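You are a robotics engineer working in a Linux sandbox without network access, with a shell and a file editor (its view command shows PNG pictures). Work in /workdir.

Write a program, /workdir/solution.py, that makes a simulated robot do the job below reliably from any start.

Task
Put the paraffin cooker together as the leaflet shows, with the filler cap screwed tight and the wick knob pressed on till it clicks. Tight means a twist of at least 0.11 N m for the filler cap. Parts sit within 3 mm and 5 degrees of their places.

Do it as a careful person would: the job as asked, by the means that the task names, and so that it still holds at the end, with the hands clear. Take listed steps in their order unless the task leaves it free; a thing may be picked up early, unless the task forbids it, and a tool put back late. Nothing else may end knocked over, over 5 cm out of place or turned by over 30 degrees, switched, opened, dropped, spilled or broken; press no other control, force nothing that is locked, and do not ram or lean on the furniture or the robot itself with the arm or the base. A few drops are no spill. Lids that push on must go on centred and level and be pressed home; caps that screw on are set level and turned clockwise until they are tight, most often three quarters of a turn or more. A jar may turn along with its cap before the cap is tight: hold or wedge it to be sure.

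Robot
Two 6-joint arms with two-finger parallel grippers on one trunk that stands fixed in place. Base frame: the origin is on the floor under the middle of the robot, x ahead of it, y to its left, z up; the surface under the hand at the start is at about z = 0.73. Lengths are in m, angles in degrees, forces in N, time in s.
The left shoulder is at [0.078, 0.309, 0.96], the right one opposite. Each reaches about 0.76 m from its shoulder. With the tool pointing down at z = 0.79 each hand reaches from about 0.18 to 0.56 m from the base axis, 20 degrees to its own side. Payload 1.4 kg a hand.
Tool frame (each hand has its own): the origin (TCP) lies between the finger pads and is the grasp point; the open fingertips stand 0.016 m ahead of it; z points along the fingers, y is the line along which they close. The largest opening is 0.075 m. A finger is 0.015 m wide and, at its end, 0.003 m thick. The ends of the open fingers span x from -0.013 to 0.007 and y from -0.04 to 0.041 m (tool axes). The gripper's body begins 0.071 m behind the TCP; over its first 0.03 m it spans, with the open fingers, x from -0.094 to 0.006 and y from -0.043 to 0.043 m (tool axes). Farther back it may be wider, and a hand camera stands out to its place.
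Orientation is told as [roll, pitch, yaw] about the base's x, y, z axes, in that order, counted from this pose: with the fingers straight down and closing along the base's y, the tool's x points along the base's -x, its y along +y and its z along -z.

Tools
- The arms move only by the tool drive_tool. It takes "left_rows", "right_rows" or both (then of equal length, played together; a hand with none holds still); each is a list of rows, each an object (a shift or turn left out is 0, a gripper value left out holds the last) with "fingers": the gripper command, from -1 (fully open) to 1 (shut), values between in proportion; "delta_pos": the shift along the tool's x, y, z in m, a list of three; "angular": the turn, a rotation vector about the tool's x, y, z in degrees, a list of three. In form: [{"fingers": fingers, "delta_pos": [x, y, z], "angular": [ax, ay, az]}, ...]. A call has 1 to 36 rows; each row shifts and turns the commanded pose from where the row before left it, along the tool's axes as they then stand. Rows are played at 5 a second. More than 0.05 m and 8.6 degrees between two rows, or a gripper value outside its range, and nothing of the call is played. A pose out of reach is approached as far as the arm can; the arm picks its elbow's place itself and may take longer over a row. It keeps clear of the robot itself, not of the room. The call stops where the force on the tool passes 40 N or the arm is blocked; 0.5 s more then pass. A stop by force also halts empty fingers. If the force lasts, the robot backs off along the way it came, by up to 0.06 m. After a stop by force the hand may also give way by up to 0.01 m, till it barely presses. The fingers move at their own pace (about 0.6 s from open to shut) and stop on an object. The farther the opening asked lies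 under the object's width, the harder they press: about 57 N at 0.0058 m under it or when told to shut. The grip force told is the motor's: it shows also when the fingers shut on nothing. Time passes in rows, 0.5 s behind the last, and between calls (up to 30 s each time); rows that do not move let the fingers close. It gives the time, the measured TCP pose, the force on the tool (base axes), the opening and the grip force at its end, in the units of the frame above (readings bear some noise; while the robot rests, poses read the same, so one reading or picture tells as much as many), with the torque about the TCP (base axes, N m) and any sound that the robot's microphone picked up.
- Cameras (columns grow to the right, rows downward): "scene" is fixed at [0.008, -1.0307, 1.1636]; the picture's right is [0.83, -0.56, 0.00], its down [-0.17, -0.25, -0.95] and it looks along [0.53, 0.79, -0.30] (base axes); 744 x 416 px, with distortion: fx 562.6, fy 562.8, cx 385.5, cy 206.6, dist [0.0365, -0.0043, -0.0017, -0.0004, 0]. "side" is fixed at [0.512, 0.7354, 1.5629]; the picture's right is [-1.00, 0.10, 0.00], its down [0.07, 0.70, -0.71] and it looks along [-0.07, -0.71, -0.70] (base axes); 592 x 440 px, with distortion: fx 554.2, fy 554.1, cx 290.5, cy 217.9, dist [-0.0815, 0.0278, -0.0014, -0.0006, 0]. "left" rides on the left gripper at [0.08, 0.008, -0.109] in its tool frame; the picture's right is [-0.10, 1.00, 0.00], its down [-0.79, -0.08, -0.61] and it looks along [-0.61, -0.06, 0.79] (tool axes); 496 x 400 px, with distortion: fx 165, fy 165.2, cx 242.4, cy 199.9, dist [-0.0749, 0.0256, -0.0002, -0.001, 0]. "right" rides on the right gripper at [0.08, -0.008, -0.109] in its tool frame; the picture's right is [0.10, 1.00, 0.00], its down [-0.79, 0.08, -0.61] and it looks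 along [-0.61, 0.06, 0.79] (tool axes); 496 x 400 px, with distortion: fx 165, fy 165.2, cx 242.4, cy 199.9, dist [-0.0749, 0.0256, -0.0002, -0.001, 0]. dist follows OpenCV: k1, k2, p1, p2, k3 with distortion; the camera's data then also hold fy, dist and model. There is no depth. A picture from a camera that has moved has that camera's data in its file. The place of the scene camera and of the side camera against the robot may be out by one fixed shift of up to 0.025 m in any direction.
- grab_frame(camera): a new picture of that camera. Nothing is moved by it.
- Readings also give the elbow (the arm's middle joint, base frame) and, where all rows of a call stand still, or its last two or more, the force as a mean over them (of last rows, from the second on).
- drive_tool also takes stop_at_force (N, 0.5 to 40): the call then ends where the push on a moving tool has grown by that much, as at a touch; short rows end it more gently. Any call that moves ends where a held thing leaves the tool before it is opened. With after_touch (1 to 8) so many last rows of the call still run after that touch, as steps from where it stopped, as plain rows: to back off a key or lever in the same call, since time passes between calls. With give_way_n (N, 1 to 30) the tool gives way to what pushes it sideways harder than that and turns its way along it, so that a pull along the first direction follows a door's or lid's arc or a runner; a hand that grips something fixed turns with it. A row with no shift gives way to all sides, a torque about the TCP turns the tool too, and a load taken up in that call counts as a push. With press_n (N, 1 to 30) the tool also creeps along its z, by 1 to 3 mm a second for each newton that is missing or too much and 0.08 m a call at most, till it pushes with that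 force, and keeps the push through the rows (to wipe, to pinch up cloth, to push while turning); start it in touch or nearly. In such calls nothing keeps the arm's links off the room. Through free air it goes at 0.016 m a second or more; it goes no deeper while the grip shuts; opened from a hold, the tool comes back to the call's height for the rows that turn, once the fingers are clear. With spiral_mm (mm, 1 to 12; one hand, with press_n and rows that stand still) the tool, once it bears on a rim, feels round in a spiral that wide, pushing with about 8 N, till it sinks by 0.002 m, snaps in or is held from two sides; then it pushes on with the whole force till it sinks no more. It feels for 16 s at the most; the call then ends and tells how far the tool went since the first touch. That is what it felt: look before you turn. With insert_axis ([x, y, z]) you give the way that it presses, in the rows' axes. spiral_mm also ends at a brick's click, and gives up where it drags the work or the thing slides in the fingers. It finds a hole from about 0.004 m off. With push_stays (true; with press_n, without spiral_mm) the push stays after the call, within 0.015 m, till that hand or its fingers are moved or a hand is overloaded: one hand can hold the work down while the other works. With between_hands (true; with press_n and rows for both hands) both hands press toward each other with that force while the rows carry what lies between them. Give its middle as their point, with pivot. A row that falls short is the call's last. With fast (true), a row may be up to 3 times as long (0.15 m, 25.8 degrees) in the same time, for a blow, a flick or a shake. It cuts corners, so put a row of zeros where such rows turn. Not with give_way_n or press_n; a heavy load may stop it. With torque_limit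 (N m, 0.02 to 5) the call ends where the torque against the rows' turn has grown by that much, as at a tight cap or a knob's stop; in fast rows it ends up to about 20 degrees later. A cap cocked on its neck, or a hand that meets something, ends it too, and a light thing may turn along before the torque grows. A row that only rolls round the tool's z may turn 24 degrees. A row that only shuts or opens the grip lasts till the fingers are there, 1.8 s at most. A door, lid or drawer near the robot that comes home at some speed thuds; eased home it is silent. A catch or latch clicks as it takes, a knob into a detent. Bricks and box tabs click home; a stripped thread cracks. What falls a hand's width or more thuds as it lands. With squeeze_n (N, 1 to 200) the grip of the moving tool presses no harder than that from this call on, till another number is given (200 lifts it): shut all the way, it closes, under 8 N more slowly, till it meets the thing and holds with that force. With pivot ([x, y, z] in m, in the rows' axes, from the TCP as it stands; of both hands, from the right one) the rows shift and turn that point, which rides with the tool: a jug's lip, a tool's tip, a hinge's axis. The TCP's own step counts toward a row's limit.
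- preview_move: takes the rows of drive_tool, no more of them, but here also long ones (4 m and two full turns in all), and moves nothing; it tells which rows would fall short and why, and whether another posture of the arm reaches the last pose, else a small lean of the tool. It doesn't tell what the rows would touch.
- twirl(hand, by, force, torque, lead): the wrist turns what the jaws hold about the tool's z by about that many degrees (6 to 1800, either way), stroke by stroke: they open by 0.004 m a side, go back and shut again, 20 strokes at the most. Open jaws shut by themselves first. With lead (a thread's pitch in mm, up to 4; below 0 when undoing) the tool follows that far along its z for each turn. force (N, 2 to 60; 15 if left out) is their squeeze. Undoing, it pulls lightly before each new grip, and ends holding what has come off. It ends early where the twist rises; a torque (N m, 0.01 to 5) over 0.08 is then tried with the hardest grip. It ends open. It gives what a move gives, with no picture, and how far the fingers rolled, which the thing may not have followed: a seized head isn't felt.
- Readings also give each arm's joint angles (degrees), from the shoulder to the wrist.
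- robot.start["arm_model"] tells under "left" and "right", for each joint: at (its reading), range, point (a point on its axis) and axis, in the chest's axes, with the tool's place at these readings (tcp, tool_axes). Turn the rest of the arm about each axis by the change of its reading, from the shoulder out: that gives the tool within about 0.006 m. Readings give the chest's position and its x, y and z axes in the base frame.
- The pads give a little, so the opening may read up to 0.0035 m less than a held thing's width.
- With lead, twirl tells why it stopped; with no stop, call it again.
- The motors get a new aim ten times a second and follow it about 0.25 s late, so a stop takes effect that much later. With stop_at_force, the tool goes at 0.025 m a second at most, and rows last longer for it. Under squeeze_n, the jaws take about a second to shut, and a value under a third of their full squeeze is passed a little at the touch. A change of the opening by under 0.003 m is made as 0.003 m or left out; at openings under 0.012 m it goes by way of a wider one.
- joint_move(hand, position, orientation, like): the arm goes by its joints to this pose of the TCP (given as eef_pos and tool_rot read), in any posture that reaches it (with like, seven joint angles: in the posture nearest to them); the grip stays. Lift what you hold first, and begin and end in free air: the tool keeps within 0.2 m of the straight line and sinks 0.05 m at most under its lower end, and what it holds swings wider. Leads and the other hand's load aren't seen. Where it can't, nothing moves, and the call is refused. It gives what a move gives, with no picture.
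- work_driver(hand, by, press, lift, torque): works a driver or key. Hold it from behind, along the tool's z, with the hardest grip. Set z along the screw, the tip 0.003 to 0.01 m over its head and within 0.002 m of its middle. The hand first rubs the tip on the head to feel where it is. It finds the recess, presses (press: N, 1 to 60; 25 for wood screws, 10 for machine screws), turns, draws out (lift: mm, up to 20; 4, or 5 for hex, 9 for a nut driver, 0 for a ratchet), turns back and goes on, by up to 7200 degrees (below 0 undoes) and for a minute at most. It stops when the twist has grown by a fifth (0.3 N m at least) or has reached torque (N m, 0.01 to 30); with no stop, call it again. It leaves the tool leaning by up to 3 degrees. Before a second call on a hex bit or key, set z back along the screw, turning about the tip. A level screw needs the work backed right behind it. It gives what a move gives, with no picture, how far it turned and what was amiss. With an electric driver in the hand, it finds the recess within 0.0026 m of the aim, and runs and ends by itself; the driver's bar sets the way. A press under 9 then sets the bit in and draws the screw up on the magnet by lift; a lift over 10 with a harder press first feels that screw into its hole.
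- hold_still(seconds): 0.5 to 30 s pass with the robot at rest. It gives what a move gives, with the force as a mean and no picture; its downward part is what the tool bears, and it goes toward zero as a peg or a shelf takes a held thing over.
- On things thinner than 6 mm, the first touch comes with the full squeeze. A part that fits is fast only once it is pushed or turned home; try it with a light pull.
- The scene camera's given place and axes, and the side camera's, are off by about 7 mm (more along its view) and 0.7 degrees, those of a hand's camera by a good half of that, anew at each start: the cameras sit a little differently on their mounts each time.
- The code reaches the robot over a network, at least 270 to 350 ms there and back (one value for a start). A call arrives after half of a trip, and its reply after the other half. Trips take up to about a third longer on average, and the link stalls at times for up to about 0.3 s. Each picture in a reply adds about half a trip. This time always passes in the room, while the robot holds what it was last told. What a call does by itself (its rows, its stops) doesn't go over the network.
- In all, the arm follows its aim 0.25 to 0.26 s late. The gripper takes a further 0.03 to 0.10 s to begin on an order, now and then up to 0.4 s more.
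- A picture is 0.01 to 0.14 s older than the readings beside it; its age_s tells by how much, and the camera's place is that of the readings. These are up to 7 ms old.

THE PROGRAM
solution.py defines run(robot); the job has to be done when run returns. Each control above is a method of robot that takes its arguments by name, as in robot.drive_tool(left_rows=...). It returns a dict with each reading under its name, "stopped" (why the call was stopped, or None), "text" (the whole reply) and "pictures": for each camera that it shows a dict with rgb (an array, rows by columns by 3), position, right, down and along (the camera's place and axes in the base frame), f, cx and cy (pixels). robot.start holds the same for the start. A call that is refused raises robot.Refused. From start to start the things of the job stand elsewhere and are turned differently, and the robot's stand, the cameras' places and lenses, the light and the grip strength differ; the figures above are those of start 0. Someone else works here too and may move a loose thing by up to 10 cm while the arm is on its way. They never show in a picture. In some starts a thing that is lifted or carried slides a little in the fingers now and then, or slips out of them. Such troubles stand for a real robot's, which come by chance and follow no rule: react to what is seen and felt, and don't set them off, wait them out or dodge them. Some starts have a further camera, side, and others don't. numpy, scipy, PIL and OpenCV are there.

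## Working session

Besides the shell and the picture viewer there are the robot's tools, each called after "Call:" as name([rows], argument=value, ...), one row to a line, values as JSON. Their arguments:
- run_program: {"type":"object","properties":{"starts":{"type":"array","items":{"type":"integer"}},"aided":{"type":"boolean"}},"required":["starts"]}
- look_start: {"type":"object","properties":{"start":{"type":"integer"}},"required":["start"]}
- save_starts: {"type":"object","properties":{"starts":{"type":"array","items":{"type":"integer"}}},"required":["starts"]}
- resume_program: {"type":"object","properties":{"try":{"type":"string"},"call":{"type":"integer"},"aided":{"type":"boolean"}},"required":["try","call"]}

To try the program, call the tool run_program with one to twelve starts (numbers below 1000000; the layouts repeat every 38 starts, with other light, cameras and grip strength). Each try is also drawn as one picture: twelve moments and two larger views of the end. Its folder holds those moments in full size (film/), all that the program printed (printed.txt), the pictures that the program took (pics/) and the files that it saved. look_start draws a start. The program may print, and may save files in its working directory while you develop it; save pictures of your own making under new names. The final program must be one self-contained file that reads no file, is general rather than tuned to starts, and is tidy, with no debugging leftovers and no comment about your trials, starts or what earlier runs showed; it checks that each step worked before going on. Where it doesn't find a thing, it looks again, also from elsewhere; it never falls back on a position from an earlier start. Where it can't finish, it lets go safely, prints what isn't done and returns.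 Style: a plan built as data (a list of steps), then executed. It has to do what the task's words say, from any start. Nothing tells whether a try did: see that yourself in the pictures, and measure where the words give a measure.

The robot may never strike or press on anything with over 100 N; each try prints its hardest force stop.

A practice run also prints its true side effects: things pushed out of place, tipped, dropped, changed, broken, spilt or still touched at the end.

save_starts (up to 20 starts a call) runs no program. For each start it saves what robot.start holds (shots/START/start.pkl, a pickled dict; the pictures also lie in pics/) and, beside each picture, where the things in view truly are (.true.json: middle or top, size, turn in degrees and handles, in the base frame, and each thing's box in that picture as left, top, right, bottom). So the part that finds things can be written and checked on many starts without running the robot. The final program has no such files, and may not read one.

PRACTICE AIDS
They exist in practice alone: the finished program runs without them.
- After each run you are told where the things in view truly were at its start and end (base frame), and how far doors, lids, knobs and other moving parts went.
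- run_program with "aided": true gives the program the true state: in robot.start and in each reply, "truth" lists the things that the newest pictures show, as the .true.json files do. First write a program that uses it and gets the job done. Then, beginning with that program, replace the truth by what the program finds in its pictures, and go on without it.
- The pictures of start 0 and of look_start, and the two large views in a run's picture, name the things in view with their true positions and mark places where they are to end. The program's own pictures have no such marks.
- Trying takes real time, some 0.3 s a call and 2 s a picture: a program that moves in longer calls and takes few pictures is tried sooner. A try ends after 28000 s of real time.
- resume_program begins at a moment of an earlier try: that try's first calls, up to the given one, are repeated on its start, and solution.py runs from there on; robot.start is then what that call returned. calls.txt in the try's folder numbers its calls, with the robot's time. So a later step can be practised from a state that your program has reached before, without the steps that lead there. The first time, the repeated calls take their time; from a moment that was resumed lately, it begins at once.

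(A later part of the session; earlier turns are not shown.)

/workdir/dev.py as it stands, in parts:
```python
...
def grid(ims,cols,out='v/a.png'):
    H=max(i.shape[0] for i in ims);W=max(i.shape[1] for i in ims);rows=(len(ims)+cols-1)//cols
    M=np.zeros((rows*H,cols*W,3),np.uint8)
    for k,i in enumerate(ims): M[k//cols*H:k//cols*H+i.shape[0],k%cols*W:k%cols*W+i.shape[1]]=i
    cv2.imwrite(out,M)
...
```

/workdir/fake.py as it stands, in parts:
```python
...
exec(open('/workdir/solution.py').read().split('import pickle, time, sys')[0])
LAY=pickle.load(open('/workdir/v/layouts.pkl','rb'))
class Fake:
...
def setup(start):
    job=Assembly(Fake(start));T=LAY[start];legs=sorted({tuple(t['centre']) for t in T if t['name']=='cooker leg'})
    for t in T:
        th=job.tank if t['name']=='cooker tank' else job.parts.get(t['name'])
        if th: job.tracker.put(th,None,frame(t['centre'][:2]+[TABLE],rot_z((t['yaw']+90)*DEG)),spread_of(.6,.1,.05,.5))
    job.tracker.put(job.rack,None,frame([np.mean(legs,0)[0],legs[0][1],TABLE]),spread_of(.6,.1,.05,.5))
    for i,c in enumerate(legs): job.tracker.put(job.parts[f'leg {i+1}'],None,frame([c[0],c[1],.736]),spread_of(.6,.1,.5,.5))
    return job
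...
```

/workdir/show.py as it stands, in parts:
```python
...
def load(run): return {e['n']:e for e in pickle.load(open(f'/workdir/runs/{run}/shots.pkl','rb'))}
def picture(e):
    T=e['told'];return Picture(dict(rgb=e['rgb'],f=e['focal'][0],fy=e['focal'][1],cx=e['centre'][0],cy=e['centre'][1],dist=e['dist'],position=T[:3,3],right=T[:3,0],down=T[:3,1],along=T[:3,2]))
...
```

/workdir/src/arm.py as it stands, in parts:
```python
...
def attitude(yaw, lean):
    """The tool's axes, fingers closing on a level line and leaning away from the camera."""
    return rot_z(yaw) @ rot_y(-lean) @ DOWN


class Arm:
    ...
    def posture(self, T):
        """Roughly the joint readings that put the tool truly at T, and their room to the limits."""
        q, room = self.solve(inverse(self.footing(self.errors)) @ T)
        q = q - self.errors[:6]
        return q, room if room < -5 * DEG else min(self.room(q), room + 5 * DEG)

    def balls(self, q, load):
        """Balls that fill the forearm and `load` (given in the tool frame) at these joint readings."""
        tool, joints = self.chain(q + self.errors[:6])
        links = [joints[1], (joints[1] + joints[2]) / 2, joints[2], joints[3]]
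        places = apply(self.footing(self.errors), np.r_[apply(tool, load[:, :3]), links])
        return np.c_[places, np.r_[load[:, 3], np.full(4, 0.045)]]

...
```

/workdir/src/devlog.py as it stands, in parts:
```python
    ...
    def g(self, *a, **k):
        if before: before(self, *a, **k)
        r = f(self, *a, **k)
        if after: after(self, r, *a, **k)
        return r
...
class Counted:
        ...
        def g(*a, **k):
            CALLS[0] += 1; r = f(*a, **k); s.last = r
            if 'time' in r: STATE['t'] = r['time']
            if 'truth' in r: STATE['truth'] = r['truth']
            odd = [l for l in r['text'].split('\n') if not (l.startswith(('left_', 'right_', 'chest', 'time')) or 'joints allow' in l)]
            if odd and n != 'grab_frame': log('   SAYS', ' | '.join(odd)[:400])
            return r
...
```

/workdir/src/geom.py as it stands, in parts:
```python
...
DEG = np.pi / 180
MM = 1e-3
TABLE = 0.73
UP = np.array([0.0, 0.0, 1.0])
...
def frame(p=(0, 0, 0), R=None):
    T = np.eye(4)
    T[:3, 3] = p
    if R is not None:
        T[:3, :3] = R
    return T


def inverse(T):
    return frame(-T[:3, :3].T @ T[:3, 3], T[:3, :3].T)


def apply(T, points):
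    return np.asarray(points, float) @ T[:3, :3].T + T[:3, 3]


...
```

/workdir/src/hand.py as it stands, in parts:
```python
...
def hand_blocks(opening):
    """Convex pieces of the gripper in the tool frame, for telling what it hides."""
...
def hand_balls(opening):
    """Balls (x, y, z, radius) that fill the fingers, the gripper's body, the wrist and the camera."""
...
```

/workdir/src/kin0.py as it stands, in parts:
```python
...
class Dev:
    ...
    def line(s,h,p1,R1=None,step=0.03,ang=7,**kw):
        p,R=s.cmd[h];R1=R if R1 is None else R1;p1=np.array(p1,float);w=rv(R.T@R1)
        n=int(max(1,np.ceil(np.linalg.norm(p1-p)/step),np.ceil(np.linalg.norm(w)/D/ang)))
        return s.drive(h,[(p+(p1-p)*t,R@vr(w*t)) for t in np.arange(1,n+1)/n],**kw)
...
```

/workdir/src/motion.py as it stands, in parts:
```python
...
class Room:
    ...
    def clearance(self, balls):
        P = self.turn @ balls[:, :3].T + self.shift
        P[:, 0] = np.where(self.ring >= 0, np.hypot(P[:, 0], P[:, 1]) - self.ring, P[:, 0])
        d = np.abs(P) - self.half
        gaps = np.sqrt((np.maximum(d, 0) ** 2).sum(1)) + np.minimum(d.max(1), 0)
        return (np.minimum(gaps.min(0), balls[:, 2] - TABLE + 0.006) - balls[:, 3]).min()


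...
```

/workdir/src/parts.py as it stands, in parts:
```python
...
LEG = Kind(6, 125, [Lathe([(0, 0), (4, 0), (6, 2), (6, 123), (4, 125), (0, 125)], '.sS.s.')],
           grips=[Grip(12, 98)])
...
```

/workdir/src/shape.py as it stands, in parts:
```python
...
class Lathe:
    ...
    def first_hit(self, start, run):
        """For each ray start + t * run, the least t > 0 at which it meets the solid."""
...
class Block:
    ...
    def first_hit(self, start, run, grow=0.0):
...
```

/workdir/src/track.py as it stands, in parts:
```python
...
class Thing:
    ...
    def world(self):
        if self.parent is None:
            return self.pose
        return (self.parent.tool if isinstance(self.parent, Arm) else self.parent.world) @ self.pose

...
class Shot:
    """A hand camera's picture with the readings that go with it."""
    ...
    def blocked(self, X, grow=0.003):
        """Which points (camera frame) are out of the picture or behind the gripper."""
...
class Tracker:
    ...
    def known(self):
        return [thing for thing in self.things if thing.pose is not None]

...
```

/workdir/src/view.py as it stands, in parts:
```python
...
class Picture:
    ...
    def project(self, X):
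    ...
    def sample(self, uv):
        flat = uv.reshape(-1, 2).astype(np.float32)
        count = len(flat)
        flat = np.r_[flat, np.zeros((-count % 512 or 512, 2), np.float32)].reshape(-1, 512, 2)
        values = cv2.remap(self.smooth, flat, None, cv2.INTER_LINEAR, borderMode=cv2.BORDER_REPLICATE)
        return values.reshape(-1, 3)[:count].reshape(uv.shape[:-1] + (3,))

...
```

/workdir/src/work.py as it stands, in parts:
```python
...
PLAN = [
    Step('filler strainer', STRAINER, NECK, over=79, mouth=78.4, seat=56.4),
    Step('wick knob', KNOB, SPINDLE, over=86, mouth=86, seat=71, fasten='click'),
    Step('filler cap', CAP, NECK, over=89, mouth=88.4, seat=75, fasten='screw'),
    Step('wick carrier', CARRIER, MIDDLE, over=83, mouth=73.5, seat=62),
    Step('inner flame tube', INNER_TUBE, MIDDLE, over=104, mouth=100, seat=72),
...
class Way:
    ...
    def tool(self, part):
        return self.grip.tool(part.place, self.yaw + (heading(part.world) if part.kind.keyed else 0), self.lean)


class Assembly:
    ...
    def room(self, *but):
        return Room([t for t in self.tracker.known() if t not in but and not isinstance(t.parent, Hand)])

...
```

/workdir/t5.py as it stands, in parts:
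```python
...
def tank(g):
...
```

View /workdir/v/a.png

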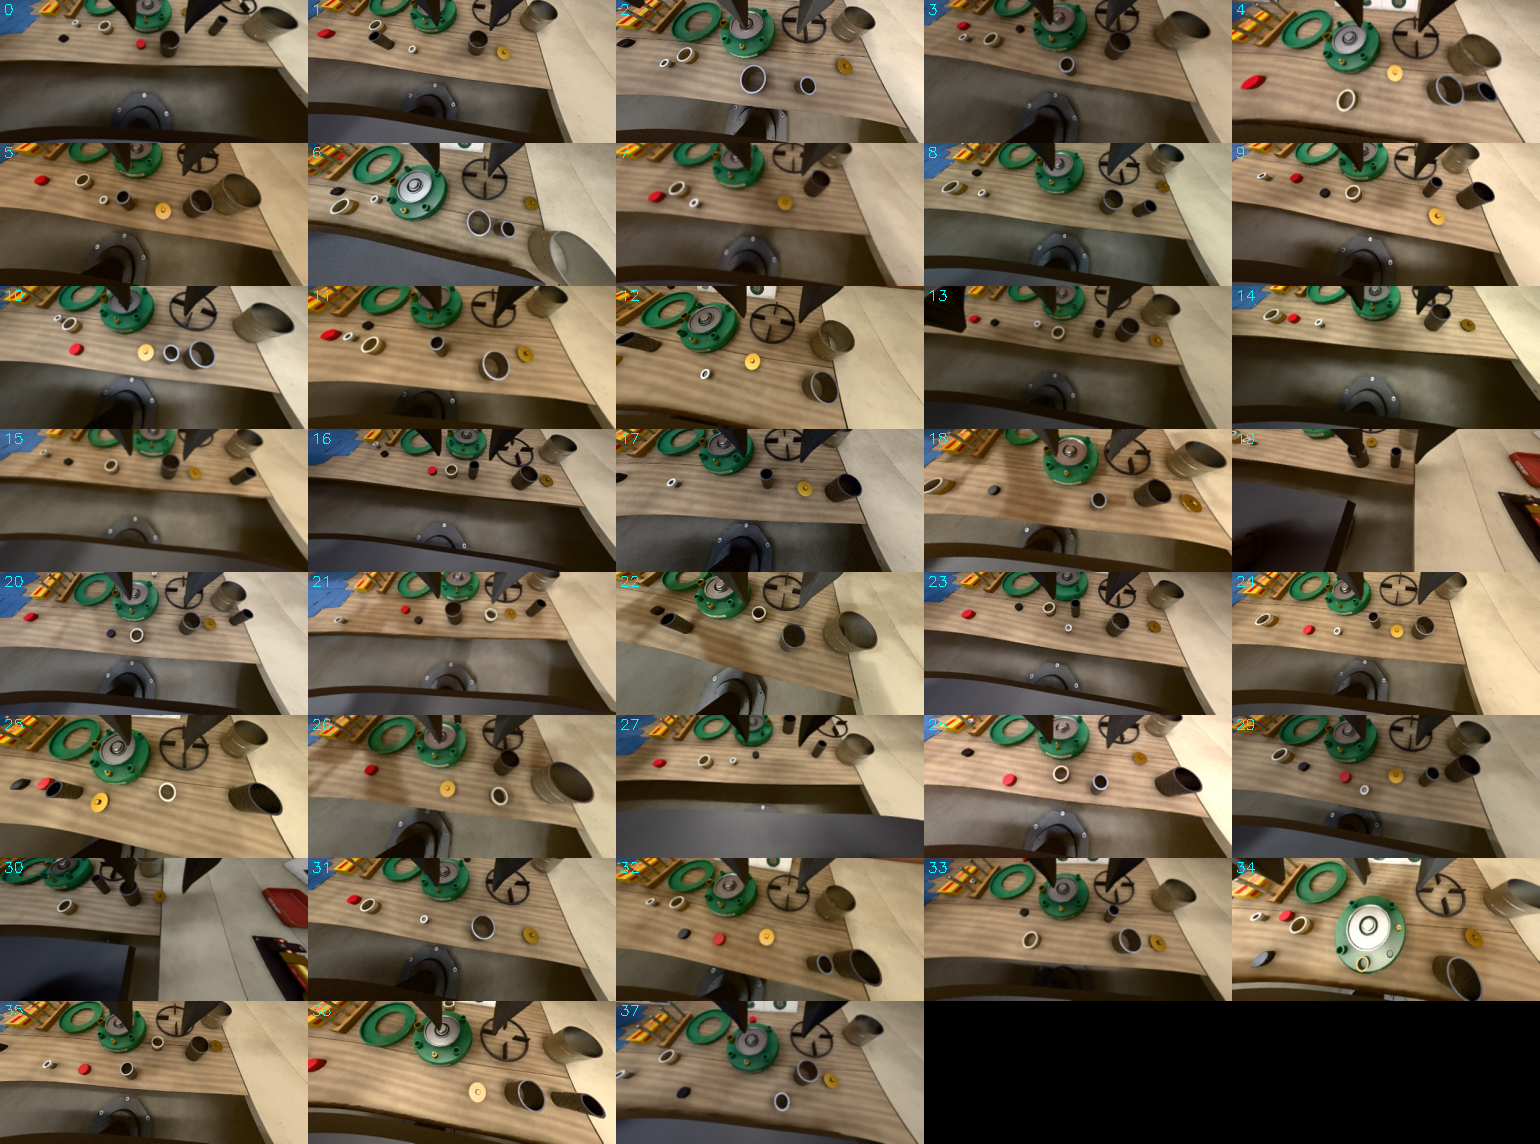

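```bash
cd /workdir; cat > t14.py <<'E'
exec(open('fake.py').read().split("if __name__")[0])
np.set_printoptions(precision=3,suppress=True)
for s,name in [(5,'wick knob'),(10,'wick knob'),(14,'wick knob'),(15,'filler cap'),(22,'filler cap')]:
    job=setup(s);part=job.parts[name];step=[x for x in PLAN if x.name==name][0];room=job.room(part);g=part.kind.grips[0];load=hand_balls(g.opening)
    print(s,name,part.place,'tank',job.tank.place,'rack',job.rack.place,'top',job.parts['cooker top'].place)
    goal=job.tank.world@frame(step.at+step.seat*UP)
    for h in job.hands:
        for lean in np.array([0,10,20,28,35,39,42,45,48,54])*DEG:
            o=[]
            for T in (part.world,goal):
                best=(-99,0,0)
                for yaw in np.arange(72)*5*DEG:
                    q,r=h.posture(g.tool(T[:3,3],yaw,lean));c=room.clearance(h.balls(q,load))/MM
                    k=min(r/DEG,c)
                    if k>best[0]:best=(k,r/DEG,c,yaw/DEG)
                o.append(np.round(best[1:]).tolist())
            if h.name=='left' :print('  ',h.name,round(lean/DEG),o)
E
python3 t14.py; grep -h -A12 "filler cap" runs/007_start6/*.txt | head -40
```

```text
5 wick knob [0.735 0.133 0.73 ] tank [ 0.5   -0.147  0.73 ] rack [0.528 0.235 0.73 ] top [0.537 0.083 0.73 ]
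   left 0 [[0, 0], [-87.0, 10.0, 145.0]]
   left 10 [[0, 0], [0, 0]]
   left 20 [[0, 0], [-30.0, 4.0, 310.0]]
   left 28 [[0, 0], [7.0, 8.0, 335.0]]
   left 35 [[0, 0], [11.0, 12.0, 345.0]]
   left 39 [[0, 0], [13.0, 12.0, 345.0]]
   left 42 [[0, 0], [13.0, 14.0, 350.0]]
   left 45 [[-72.0, -2.0, 345.0], [15.0, 14.0, 350.0]]
   left 48 [[-25.0, -11.0, 345.0], [16.0, 15.0, 350.0]]
   left 54 [[5.0, -5.0, 335.0], [18.0, 15.0, 350.0]]
10 wick knob [0.748 0.289 0.73 ] tank [ 0.462 -0.092  0.73 ] rack [0.528 0.285 0.73 ] top [0.53 0.14 0.73]
   left 0 [[0, 0], [8.0, 8.0, 200.0]]
   left 10 [[0, 0], [7.0, 7.0, 340.0]]
   left 20 [[0, 0], [13.0, 14.0, 355.0]]
   left 28 [[0, 0], [16.0, 15.0, 355.0]]
   left 35 [[0, 0], [18.0, 16.0, 355.0]]
   left 39 [[0, 0], [20.0, 16.0, 355.0]]
   left 42 [[-88.0, -8.0, 0.0], [21.0, 17.0, 355.0]]
   left 45 [[-39.0, -17.0, 0.0], [22.0, 17.0, 355.0]]
   left 48 [[-1.0, -10.0, 350.0], [22.0, 17.0, 355.0]]
   left 54 [[5.0, 7.0, 340.0], [24.0, 17.0, 355.0]]
14 wick knob [0.759 0.155 0.73 ] tank [ 0.489 -0.073  0.73 ] rack [0.577 0.285 0.73 ] top [0.549 0.16  0.73 ]
   left 0 [[0, 0], [8.0, 8.0, 205.0]]
   left 10 [[0, 0], [4.0, 5.0, 340.0]]
   left 20 [[0, 0], [12.0, 12.0, 355.0]]
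   left 28 [[0, 0], [15.0, 15.0, 0.0]]
   left 35 [[0, 0], [17.0, 16.0, 0.0]]
   left 39 [[0, 0], [18.0, 16.0, 0.0]]
   left 42 [[0, 0], [19.0, 17.0, 0.0]]
   left 45 [[0, 0], [20.0, 17.0, 0.0]]
   left 48 [[0, 0], [21.0, 17.0, 0.0]]
   left 54 [[-23.0, -14.0, 350.0], [23.0, 17.0, 0.0]]
15 filler cap [ 0.666 -0.115  0.73 ] tank [ 0.522 -0.145  0.73 ] rack [0.578 0.235 0.73 ] top [0.551 0.084 0.73 ]
   left 0 [[0, 0], [0, 0]]
   left 10 [[0, 0], [0, 0]]
   left 20 [[0, 0], [0, 0]]
   left 28 [[0, 0], [5.0, 7.0, 320.0]]
   left 35 [[0, 0], [10.0, 12.0, 300.0]]
   left 39 [[0, 0], [12.0, 13.0, 295.0]]
   left 42 [[0, 0], [14.0, 13.0, 295.0]]
   left 45 [[0, 0], [15.0, 14.0, 290.0]]
   left 48 [[0, 0], [15.0, 14.0, 285.0]]
   left 54 [[0, 0], [17.0, 14.0, 285.0]]
22 filler cap [0.783 0.276 0.73 ] tank [0.467 0.009 0.73 ] rack [0.528 0.385 0.73 ] top [0.535 0.234 0.73 ]
   left 0 [[0, 0], [12.0, 14.0, 265.0]]
   left 10 [[0, 0], [15.0, 14.0, 275.0]]
   left 20 [[0, 0], [18.0, 14.0, 280.0]]
   left 28 [[0, 0], [22.0, 14.0, 290.0]]
   left 35 [[0, 0], [22.0, 14.0, 280.0]]
   left 39 [[0, 0], [21.0, 14.0, 270.0]]
   left 42 [[0, 0], [20.0, 14.0, 265.0]]
   left 45 [[0, 0], [26.0, 14.0, 285.0]]
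   left 48 [[0, 0], [21.0, 14.0, 265.0]]
   left 54 [[-66.0, -18.0, 0.0], [25.0, 14.0, 275.0]]
[26] == filler cap left lean 0 yaw 75 cost 3.49 t 46.7 real 61
[26]    look 26 right tank:441/0.30/4.4 top:142/0.51/4.1 strai:41/0.41/0.5
[30]    look 30 left cap:49/0.57/1.6 1:43/0.70/1.3 2:54/0.61/0.8 3:54/0.64/1.6 4:56/0.62/0.8 top:29/0.30/1.6
[33]    look 33 left cap:57/0.60/1.2 1:25/0.73/1.3 2:47/0.69/0.9 3:48/0.61/0.6 4:45/0.62/1.0 top:22/0.20/0.6
[36] held [-0.3  0.1 21.6] 0.0322
[37] held [-0.1  0.1 21.4]
[37]    look 37 left cap:36/0.48/0.2 1:29/0.72/1.9 2:57/0.60/1.4 3:59/0.53/2.1 4:50/0.59/1.4 top:25/0.23/1.3
[40]    look 40 left tank:279/0.64/3.1 cap:37/0.72/0.6 strai:54/0.72/1.3 top:66/0.67/1.8
[43] over [-0.8  0.1 94. ] tilt [-0.2  0.3] lag [-0.2  0.1  0.5] F [ 0.6  0.2 -0.4] M [-0.01, 0.01, 0.0] open 0.0322
[43]    look 43 left tank:232/0.63/2.5 cap:38/0.69/0.8 strai:56/0.69/0.6 top:68/0.67/0.7
[44] near [ 1.  -0.5 91.3] tilt [-0.1 -0.1] lag [ 0.9 -0.4  0.9] F [ 0.   0.  -0.5] M [0.03, 0.03, -0.02] open 0.0322
[45] in6 [ 0.6  0.1 83.4] tilt [-0.1 -0.2] lag [ 0.5 -0.   1. ] F [0.2 1.4 0.3] M [0.0, 0.01, -0.01] open 0.0322
[46]    SAYS stopped in row 9 (left hand): the force on the tool changed by as much as was asked; the commanded pose now lies on the row's line, as far along as the tool got
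--
[50] truth {'name': 'filler cap', 'centre': [0.308, -0.031, 0.816], 'size': [0.034, 0.034, 0.023], 'yaw': -149.0, 'tilt': 0, 'foot_top_z': [0.804, 0.827]} {'name': 'cooker tank', 'centre': [0.308, -0.108, 0.773], 'size': [0.196, 0.196, 0.086], 'yaw': -90.0, 'tilt': 0, 'foot_top_z': [0.73, 0.816]}
[50]    look 50 left tank:414/0.65/2.1 strai:61/0.70/0.5 knob:25/0.58/1.0 carri:105/0.73/0.7 top:75/0.59/1.9
[56] turned 120 rotlag [ 0.3  0.9 -0. ] [-2.   0.9 69.1] tilt [ 0.9 -0.3] lag [-1.7  0.8  0.4] F [-2.   1.8  1.7] M [0.08, -0.1, 0.05] open 0.0322
[57] turned 150 rotlag [ 0.5  0.8 -0. ] [-2.4  1.4 68.3] tilt [ 0.8 -0.5] lag [-2.2  1.3  2.2] F [-1.   0.9  5. ] M [0.17, -0.15, 0.04] open 0.0322
[58] turned 180 rotlag [0.7 0.4 0.2] [-1.7  2.  68.2] tilt [ 0.4 -0.7] lag [-1.6  1.8  2.9] F [-2.   1.7  5.2] M [0.09, -0.33, 0.01] open 0.0322
[59] turned 210 rotlag [1.  0.2 0.2] [-0.7  2.7 67.8] tilt [ 0.1 -1. ] lag [-0.7  2.4  2.5] F [-2.4  2.3  3.4] M [-0.14, -0.43, 0.02] open 0.0322
[60] turned 240 rotlag [ 0.9 -0.2  0.4] [ 0.6  2.5 67.4] tilt [-0.2 -0.9] lag [0.5 2.3 2.5] F [-0.3 -0.5  5.7] M [-0.24, -0.33, 0.05] open 0.0322
[61] turned 270 rotlag [ 0.7 -0.5  0.3] [ 1.4  1.8 67.5] tilt [-0.5 -0.7] lag [1.3 1.6 3. ] F [-1.5  1.5  2.9] M [-0.18, -0.33, -0.03] open 0.0322
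[62] turned 300 rotlag [ 0.4 -0.7  0.6] [ 2.1  0.8 67.3] tilt [-0.7 -0.4] lag [1.9 0.7 2.7] F [-0.8  0.6  5.1] M [-0.49, -0.26, 0.04] open 0.0322
[63] truth {'name': 'filler cap', 'centre': [0.309, -0.03, 0.814], 'size': [0.034, 0.034, 0.023], 'yaw': 0.0, 'tilt': 0, 'foot_top_z': [0.802, 0.826]} {'name': 'cooker tank', 'centre': [0.309, -0.107, 0.773], 'size': [0.196, 0.196, 0.086], 'yaw': -90.0, 'tilt': 0, 'foot_top_z': [0.73, 0.816]}
[63]    look 63 left tank:397/0.65/1.1 strai:59/0.70/0.5 knob:25/0.56/0.6 carri:105/0.73/0.5 top:77/0.61/1.9
[69] turned 330 rotlag [-0.1  1.   0.1] [-3.2 -0.1 64.3] tilt [1.  0.1] lag [-2.9 -0.   0.1] F [0.7 0.6 2.1] M [0.05, 0.01, 0.0] open 0.0325
[70] turned 360 rotlag [ 0.5  0.8 -0.1] [-3.5  2.6 63.4] tilt [ 0.8 -0.5] lag [-3.2  2.5  2. ] F [0.5 1.6 6.1] M [-0.05, -0.02, 0.01] open 0.0322
[71] turned 390 rotlag [ 0.8  0.7 -0.1] [-2.3  4.3 63. ] tilt [ 0.7 -0.8] lag [-2.   4.1  2.5] F [1.1 1.1 6.3] M [-0.09, -0.02, 0.03] open 0.0322
[72] turned 420 rotlag [ 0.9  0.  -0.5] [-0.4  5.4 62.5] tilt [ 0.  -0.9] lag [-0.3  5.1  2.4] F [3.3 0.3 6.5] M [-0.12, 0.51, 0.03] open 0.0322
[73] turned 450 rotlag [ 1.1 -0.4 -0.5] [ 2.1  5.3 62.6] tilt [-0.4 -1.1] lag [2. 5. 3.] F [2.2 1.6 4.9] M [-0.1, 0.42, -0.02] open 0.0322
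[74] turned 480 rotlag [ 1.  -1.1 -0.1] [ 4.1  4.  62.2] tilt [-1.1 -1. ] lag [3.8 3.7 2.4] F [0.9 1.1 4.1] M [-0.02, -0.05, -0.01] open 0.0322
[75] turned 510 rotlag [ 0.7 -1.4  0.9] [ 5.2  1.7 62.2] tilt [-1.4 -0.7] lag [4.7 1.5 2.9] F [1.  1.1 5.2] M [-0.35, -0.21, -0.02] open 0.0322
[76] truth {'name': 'filler cap', 'centre': [0.311, -0.029, 0.812], 'size': [0.034, 0.034, 0.023], 'yaw': 178.0, 'tilt': 0, 'foot_top_z': [0.801, 0.824]} {'name': 'cooker tank', 'centre': [0.336, -0.102, 0.773], 'size': [0.196, 0.196, 0.086], 'yaw': -71.0, 'tilt': 0, 'foot_top_z': [0.73, 0.816]}
[76]    look 76 left tank:375/0.22/1.2 strai:48/0.69/1.9 knob:25/0.57/0.7 carri:105/0.73/1.0 top:79/0.59/3.7
[82] turned 540 rotlag [-2.9  0.5  1.7] [  0.2 -12.9  63.7] tilt [0.4 2.9] lag [  0.5 -11.7   4.8] F [ 1.4 -3.9  7.9] M [0.74, 0.26, 0.04] open 0.0325
[83] turned 570 rotlag [-2.6  0.2  1. ] [ -0.7 -13.3  63.5] tilt [0.1 2.5] lag [ -0.5 -12.3   3.3] F [ 0.3 -4.3  8.2] M [0.54, -0.22, 0.05] open 0.0322
[84] turned 600 rotlag [-2.9  0.2  0.8] [ -1.2 -13.9  63.2] tilt [0.2 2.9] lag [ -1.  -12.8   3.1] F [-0.5 -5.5  8.5] M [0.51, -0.39, 0.08] open 0.0322
[85] turned 630 rotlag [-3.   0.8  0.5] [ -3.3 -14.9  62.7] tilt [0.8 3. ] lag [ -3.  -13.8   3. ] F [-2.9 -3.6  8. ] M [0.0, -0.47, 0.07] open 0.0322
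[86] turned 660 rotlag [-3.   1.6  0.3] [ -6.2 -14.8  62.2] tilt [1.6 2.9] lag [ -5.5 -13.8   3.1] F [-1.9 -4.7  9.3] M [0.01, 0.02, 0.05] open 0.0319
[87] turned 690 rotlag [-3.   2.1 -0.9] [ -7.7 -12.9  61.7] tilt [2.2 2.9] lag [ -6.8 -11.9   3. ] F [-1.6 -5.9 10.2] M [0.32, 0.33, 0.02] open 0.0319
```

```bash
cd /workdir; grep -h -E "^\[[0-9]+\] (left|right) \[" runs/00[67]*/out.txt; python3 - <<'E'
exec(open('show.py').read().split("if __name__")[0])
ims=[]
for run,n in [('007_start8',11),('007_start6',11),('007_start37',11),('007_start2',11)]:
    e=load(run)[n];im=e['rgb'][::-1,::-1,::-1][0:140,320:496];ims.append(cv2.resize(np.clip(im*1.8,0,255).astype('u1'),None,fx=3,fy=3,interpolation=cv2.INTER_CUBIC))
for s in (0,3):
    im=cv2.imread(f'shots/{s}/pics/000_side.png')
    if im is not None: ims.append(cv2.resize(np.clip(im[0:140,260:436]*1.8,0,255).astype('u1'),None,fx=3,fy=3,interpolation=cv2.INTER_CUBIC))
grid(ims,3)
E
```

```text
[13] left [ 0.1  0.3  0.1 -0.6  0.2 -1.8] [-3.1  1.3 -0.7] [-0.1 -0.7  0. ] [ 4.6  1.5 -7.9]
[26] right [-0.2  0.5  0.7  1.   0.9  0.3] [ 5.  -0.   0.2] [-0.1 -1.  -0.3] [-2.9  1.5 -6.4]
[50] left [-0.5  0.3 57.4] tilt [-0.7  0.6]
[81] left [ 2.6  2.1 63.6] tilt [ 0.3 -0.8]
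[108] left [ 0.2 -2.9 73.5] tilt [-0.4  0.3]
[13] left [-0.2  0.4 -0.1 -0.6  2.2  3.1] [-4.  -5.2 -0.5] [-0.3 -0.8 -0.2] [ -4.1   0.5 -10.2]
[26] right [ 0.2  1.4 -0.5 -2.4 -2.9 -3.2] [-15.7   6.8   1. ] [ 1.2 -1.1  0.1] [-1.3 -0.4 -5.5]
[64] left [-2.  -3.5 58.8] tilt [0.7 1.5]
[90] left [ 0.8  1.4 73.6] tilt [-0.2  1.3]
[13] left [ 0.2  0.3  0.2 -0.7  0.1 -1.7] [-3.3  0.7 -0.7] [-0.2 -0.7  0.1] [ 4.6  1.5 -7.8]
[26] right [-0.1  0.4  0.6  1.1  0.8  0.4] [ 5.9 -0.4 -0.2] [-0.1 -1.  -0.2] [-3.   1.5 -7. ]
[51] left [-0.1  1.3 52.5] tilt [-0.7 -0.4]
[75] left [ 0.4  0.2 73.1] tilt [-0.4 -0.5]
[13] left [-0.2  1.  -0.1 -2.   1.8 -0.9] [-9.4 -1.1 -0.7] [-0.2 -1.5 -0.1] [0.3 0.7 1.3]
[26] right [ 0.3  0.7  0.5  3.6 -1.4 -1.9] [17.9  1.7 -1.8] [ 0.2 -0.7  0. ] [ 1.2  2.  -0.9]
[50] left [ 0.4 -0.3 49.4] tilt [ 0.8 -0.5]
[73] left [ 1.1 -1.6 50. ] tilt [ 0.2 -0.1]
[96] left [ 1.4 -1.5 51. ] tilt [ 0.6 -0.4]
[120] left [ 1.2 -1.1 49.8] tilt [-0.2  0. ]
[13] left [ 0.3  1.   0.4  1.4 -1.5 -1.1] [ 6.2  2.6 -0.9] [-0.1 -1.4  0.2] [3.  1.4 2.6]
[26] right [-0.   0.3  0.4 -2.2  0.2  1. ] [-7.5  0.3 -0.4] [-0.3 -1.1 -0.1] [1.  3.9 9.9]
[49] left [ 0.4  0.4 51.4] tilt [-0.8 -0.4]
[79] left [ 0.8  1.4 65.4] tilt [-0.5 -0. ]
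[103] left [-1.3 -0.6 66.1] tilt [0.4 0.6]
[126] left [  0.9   0.2 135.3] tilt [0.5 0.4]
[13] left [-0.2  0.9  0.3  0.8  0.6  0.2] [ 4.8 -0.2 -0.7] [-0.1 -1.2  0. ] [-0.2 -0.2  5.9]
[26] right [-0.3 -0.   3.7  0.4  0.7 -2.6] [12.8  4.1 -6.2] [ 1.1 -1.2 -0.3] [-3.2  0.4 -6.3]
[13] left [ 0.1  0.3 -0.  -1.2  0.5 -2. ] [-5.7  1.2 -1.3] [-0.  -0.9 -0. ] [ 1.  -0.1  2.5]
[26] right [ 0.1  1.5 -0.2 -0.  -1.8  1.3] [-2.8  0.5  0.1] [ 0.3 -1.6  0.2] [ 2.1  0.8 -2.2]
[50] left [ 0.3 -0.2 48.6] tilt [-1.1  0.6]
[73] left [ 0.9 -1.  50.2] tilt [ 0.5 -0.7]
[99] left [ 1.8 -1.4 49.4] tilt [ 0.1 -0.1]
[123] left [ 1.7 -1.9 49.8] tilt [ 0.3 -0.5]
[13] left [ 0.3 -0.9  0.5 -3.2 -0.8 -5.1] [-11.6   0.2  -1.5] [ 0.4 -0.2  0.3] [ 1.2  1.1 -3.2]
[26] right [-0.4  0.6  0.8  0.5  0.9 -0.7] [ 4.8  1.6 -1.4] [ 0.  -1.4 -0.2] [-0.6 -0.3  4.6]
```

View /workdir/v/a.png

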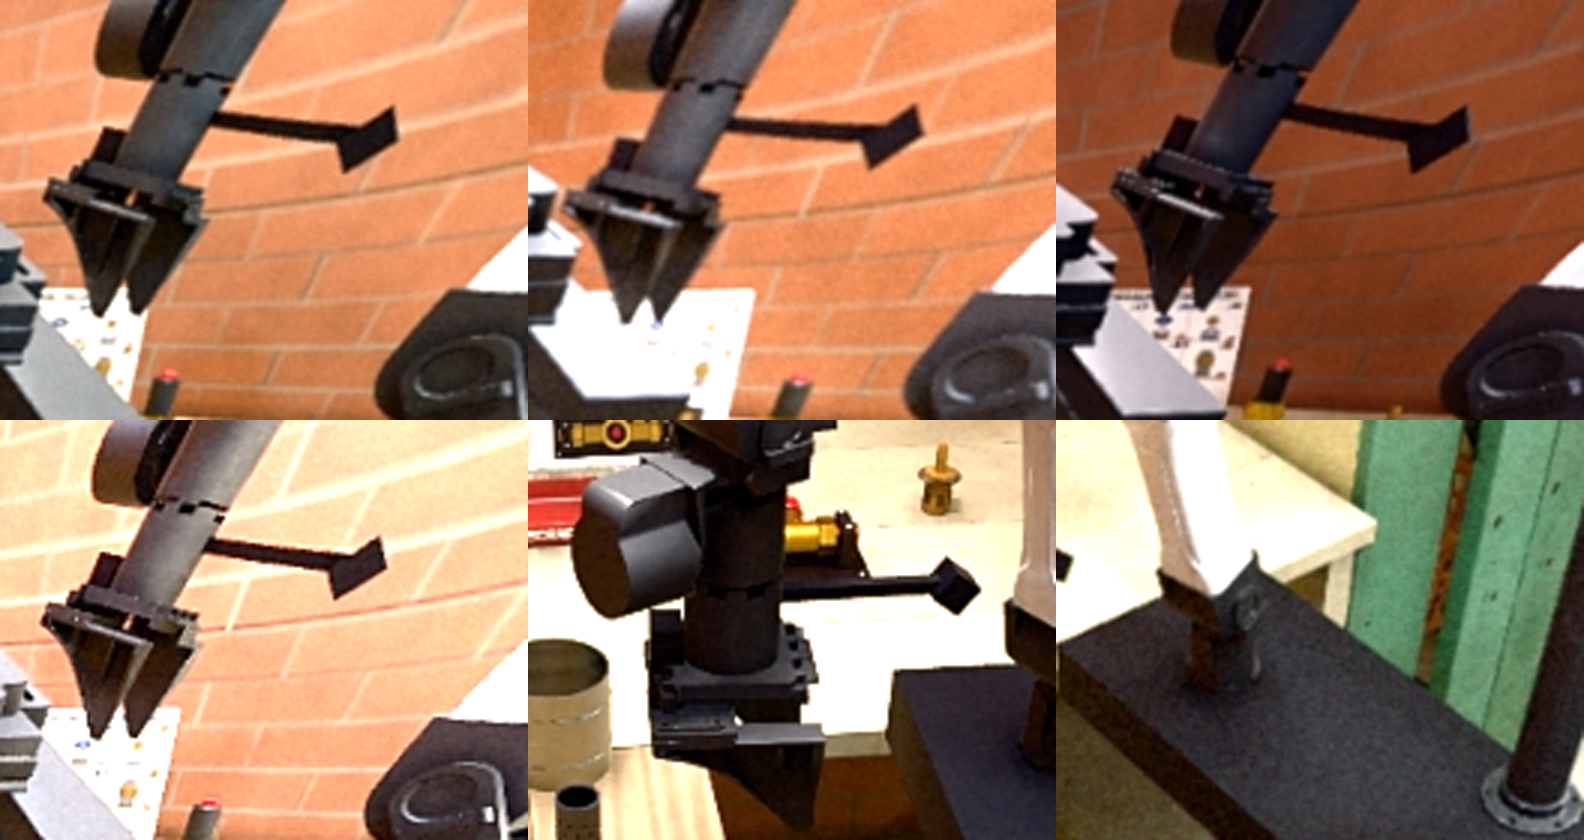

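```bash
cd /workdir; cat > t15.py <<'E'
exec(open('fake.py').read().split("if __name__")[0])
np.set_printoptions(precision=2,suppress=True,linewidth=200)
job0=setup(0);sh={h.name:Shot(h,job0.robot.start['pictures'][h.name]) for h in job0.hands}
C=[]
for h in job0.hands:
  for x in (.25,.33,.42,.5,.56):
    for y in np.arange(-.6,.5,.1):
      for yaw in (-60,-30,0,30,60):
        for lean in (10,22,35):
            T=frame((x,y,.96),attitude(yaw*DEG,lean*DEG));q,r=h.posture(T)
            if r>8*DEG and abs(q[4])<45*DEG and y*h.side>-.12 and (x>.3 or abs(y*h.side-.3)>.09): C.append((h,(x,round(y,2),yaw,lean),T@h.eye))
print(len(C))
cams=np.array([c[2] for c in C]);Q=[];names=[]
for s in range(38):
    job=setup(s)
    for t in job.tracker.known():
        if t.kind.radius>.06 or t.kind is LEG: continue
        p=t.place+UP*t.kind.height*.7
        X=np.einsum('nji,nj->ni',cams[:,:3,:3],p-cams[:,:3,3]);ok=np.ones(len(C),bool)
        for h in job0.hands:
            k=np.array([c[0] is h for c in C]);ok[k]=~sh[h.name].blocked(X[k],.008)
        for o in job.tracker.known():
            if o is not t:
                B=inverse(o.world);P=np.tile(apply(B,p),(len(C),1));E=apply(B,cams[:,:3,3])
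                for so in o.kind.solids[:2]: ok&=~(so.first_hit(P,E-P)<1)
        d=np.linalg.norm(X,axis=1);cos=(cams[:,2,3]-p[2])/d
        Q.append(ok*(.33/d)**2*np.sqrt(cos));names.append((s,t.name))
Q=np.array(Q)
def val(tot): return -(1/(tot+.15)**2).mean()
fixed=[]
sel=[];tot=np.zeros(len(Q))
for i in range(14):
    j=np.argmax([val(tot+Q[:,j]) if j not in sel else -99 for j in range(len(C))]);sel.append(j);tot+=Q[:,j];print(C[j][0].name,C[j][1],np.sort(tot)[:6],np.median(tot))
print([names[i] for i in np.argsort(tot)[:8]])
E
time python3 t15.py
```

```text
583
left (0.25, np.float64(-0.1), 0, 22) [0. 0. 0. 0. 0. 0.] 0.4190434586422969
left (0.25, np.float64(0.2), 0, 35) [0. 0. 0. 0. 0. 0.] 0.7145882330294753
right (0.25, np.float64(-0.5), 0, 22) [0.   0.06 0.1  0.1  0.1  0.12] 1.1880240193841576
left (0.33, np.float64(0.3), -60, 35) [0.1  0.14 0.17 0.18 0.18 0.22] 1.3223796629732796
right (0.33, np.float64(-0.3), 0, 35) [0.27 0.29 0.33 0.44 0.47 0.47] 1.8831820806464559
right (0.42, np.float64(-0.0), 30, 22) [0.48 0.48 0.49 0.63 0.63 0.64] 2.095522637300893
right (0.42, np.float64(-0.4), 30, 10) [0.48 0.63 0.63 0.65 0.69 0.71] 2.650441729731389
left (0.42, np.float64(0.3), 60, 22) [0.48 0.77 0.88 0.91 0.91 0.93] 2.758110657401807
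right (0.33, np.float64(-0.3), 0, 10) [0.77 0.83 0.88 0.91 0.93 0.95] 3.2202593921924363
left (0.33, np.float64(-0.0), 30, 22) [0.93 1.05 1.08 1.1  1.16 1.17] 3.7106530197364282
right (0.42, np.float64(-0.3), 30, 10) [1.08 1.1  1.17 1.24 1.26 1.29] 4.031218600441543
left (0.42, np.float64(0.3), -60, 22) [1.31 1.37 1.39 1.41 1.45 1.53] 4.481355634702939
right (0.33, np.float64(-0.5), 30, 35) [1.37 1.39 1.41 1.45 1.53 1.57] 4.75445811801411
left (0.5, np.float64(0.2), -60, 22) [1.45 1.57 1.76 1.82 1.83 1.84] 5.0654558265125535
[(18, 'flame spreader'), (14, 'burner jacket'), (17, 'filler cap'), (2, 'wick knob'), (5, 'wick knob'), (22, 'filler cap'), (6, 'burner jacket'), (22, 'flame spreader')]
real	0m3.248s
user	0m3.203s
sys	0m0.110s
```

```bash
cd /workdir; cat > t16.py <<'E'
exec(open('show.py').read().split("if __name__")[0])
LAY=pickle.load(open('v/layouts.pkl','rb'))
ims=[]
for run in ['007_start8','007_start6','007_start37','007_start36']:
    S=load(run);ns=sorted(S)[:12];x0=S[ns[0]]['things']['leg 1'][0,3];ry=S[ns[0]]['things']['leg 1'][1,3];ty=S[ns[0]]['things']['tank'][1,3]
    print(run,x0,ry,ty)
    for n in (ns[1],ns[3],ns[9]):
        e=S[n];p=picture(e)
        y,s=np.meshgrid(np.arange(.5,-.7,-.002)+ry,np.arange(.36,-.04,-.002))
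        X=np.stack([x0+.212+s*np.sin(30*DEG),y,TABLE+s*np.cos(30*DEG)],-1)
        m=p.project(apply(inverse(e['cam']),X)).astype('f4');im=cv2.remap(e['rgb'][...,::-1],m[...,0],m[...,1],cv2.INTER_LINEAR).copy()
        for k in range(0,600,50): cv2.line(im,(k,0),(k,8),(255,255,0));cv2.putText(im,str(500-2*k),(k,20),0,.35,(255,255,0))
        for k in range(30,200,50): cv2.line(im,(0,k),(600,k),(255,255,0) if k==180 else (120,120,0))
        ims.append(im)
grid(ims,3)
E
python3 t16.py
```

```text
007_start8 0.459 0.335 -0.038
007_start6 0.31 0.285 -0.109
007_start37 0.36 0.185 -0.195
007_start36 0.359 0.335 -0.0579901170456715
```

View /workdir/v/a.png

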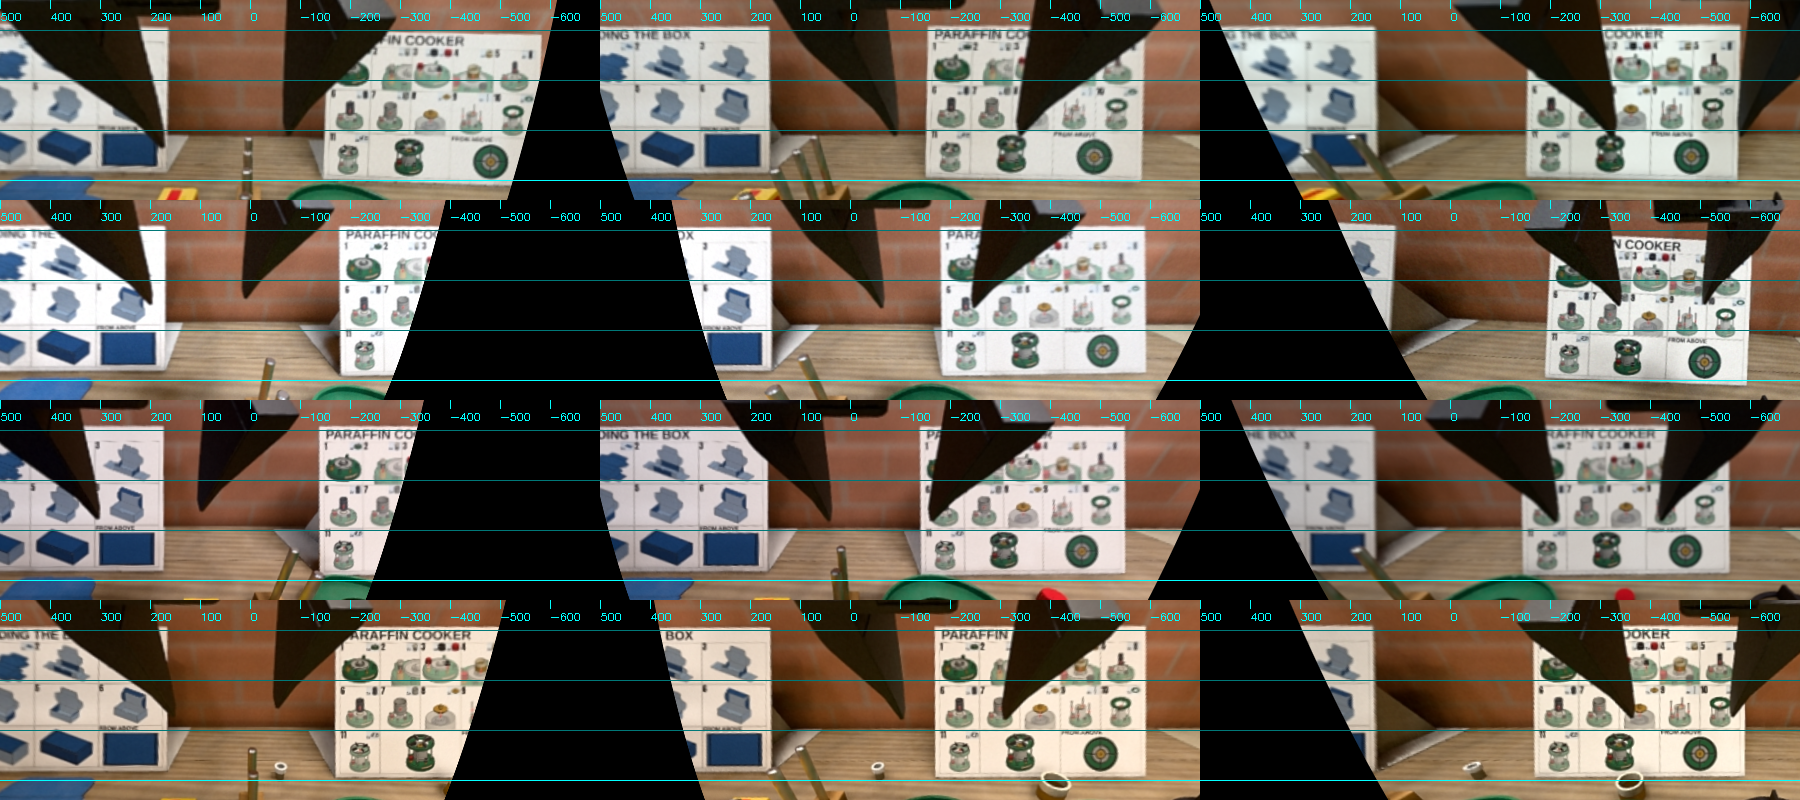

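```bash
cd /workdir; cat > t17.py <<'E'
exec(open('show.py').read().split("if __name__")[0])
np.set_printoptions(precision=2,suppress=True,linewidth=200)
# face colours, using the aided poses
F={'tank':(75,52),'cooker top':(75,15),'filler strainer':(9.3,32),'wick knob':(7,19),'filler cap':(8,23),'wick carrier':(20.4,38),'inner flame tube':(8,70),'outer flame tube':(15,70),'burner jacket':(35,70),'flame spreader':(15,12),'pot stand':(88,5),'leg 2':(0.1,90),'leg rack':(12,28)}
import collections;D=collections.defaultdict(list)
for run in ['007_start8','007_start6','007_start37','007_start36','007_start2','007_start7','006_start32']:
    S=load(run)
    for n in sorted(S)[:12]:
        e=S[n];p=picture(e);sh=Shot.__new__(Shot);sh.picture=p;sh.blocks=hand_blocks(.075);sh.arm=type('A',(),{'eye':e['eye']})
        for name,(r,z) in [*F.items(),('wood',(0,0))]:
            a=np.arange(12)*np.pi/6
            if name=='wood': P=apply(e['things']['filler strainer'],np.c_[.025*np.cos(a),.025*np.sin(a),0*a])
            else: P=apply(e['things'][name],np.c_[r*np.cos(a),r*np.sin(a),z+0*a]*MM)
            X=apply(inverse(e['cam']),P)
            if sh.blocked(X,.006).any() or np.linalg.norm(X[0])>.45: continue
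            c=np.median(p.sample(p.project(X)),0)+4;s=c.sum();D[name].append([(c[0]-c[1])/s,(c[0]+c[1]-2*c[2])/2/s,s/3])
for k,v in D.items(): print(f'{k:18s}',len(v),*np.percentile(v,[3,20,50,80,97],axis=0).T)
E
python3 t17.py
```

```text
filler strainer    30 [-0.    0.    0.01  0.02  0.06] [-0.01  0.    0.02  0.03  0.1 ] [119.91 183.76 217.07 247.59 258.05]
wick knob          19 [-0.02 -0.01  0.02  0.06  0.14] [-0.09 -0.03  0.03  0.05  0.09] [ 31.53  35.57  58.38  96.46 123.38]
wick carrier       25 [0.   0.01 0.02 0.03 0.05] [0.01 0.04 0.05 0.06 0.11] [108.89 181.87 196.64 221.4  246.42]
wood               23 [0.03 0.05 0.06 0.07 0.08] [0.06 0.08 0.1  0.12 0.14] [110.97 118.75 136.48 152.97 209.02]
cooker top         12 [-0.31 -0.28 -0.25 -0.24 -0.23] [-0.01  0.    0.02  0.04  0.05] [ 71.65  79.43  80.5   90.59 120.69]
filler cap         23 [0.27 0.53 0.6  0.64 0.74] [0.14 0.24 0.27 0.29 0.32] [ 76.89  89.33 100.82 115.13 166.35]
leg 2              30 [0.02 0.05 0.07 0.11 0.14] [0.08 0.12 0.19 0.22 0.3 ] [ 53.87  64.39  73.6   86.04 108.49]
leg rack           25 [0.11 0.12 0.14 0.15 0.16] [0.17 0.19 0.22 0.24 0.26] [ 72.84  77.4  101.36 119.93 145.1 ]
outer flame tube   18 [0.03 0.09 0.13 0.2  0.21] [-0.09  0.14  0.24  0.28  0.31] [11.23 15.4  18.48 26.2  43.88]
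inner flame tube   14 [-0.    0.03  0.06  0.11  0.17] [-0.02  0.04  0.08  0.18  0.31] [ 9.09 23.29 31.36 45.58 64.49]
flame spreader     19 [0.06 0.13 0.15 0.17 0.18] [0.1  0.34 0.37 0.42 0.45] [ 56.55  76.6  101.85 115.93 198.57]
burner jacket      13 [0.03 0.05 0.1  0.11 0.13] [0.07 0.13 0.18 0.21 0.3 ] [ 36.57  49.    57.65  65.37 112.22]
pot stand          8 [0.05 0.05 0.08 0.1  0.13] [0.04 0.07 0.1  0.13 0.14] [ 28.06  29.85  31.51  75.97 141.25]
tank               15 [-0.3  -0.28 -0.25 -0.21 -0.16] [-0.    0.01  0.02  0.04  0.07] [ 51.86  59.26  68.42  81.48 102.39]
```

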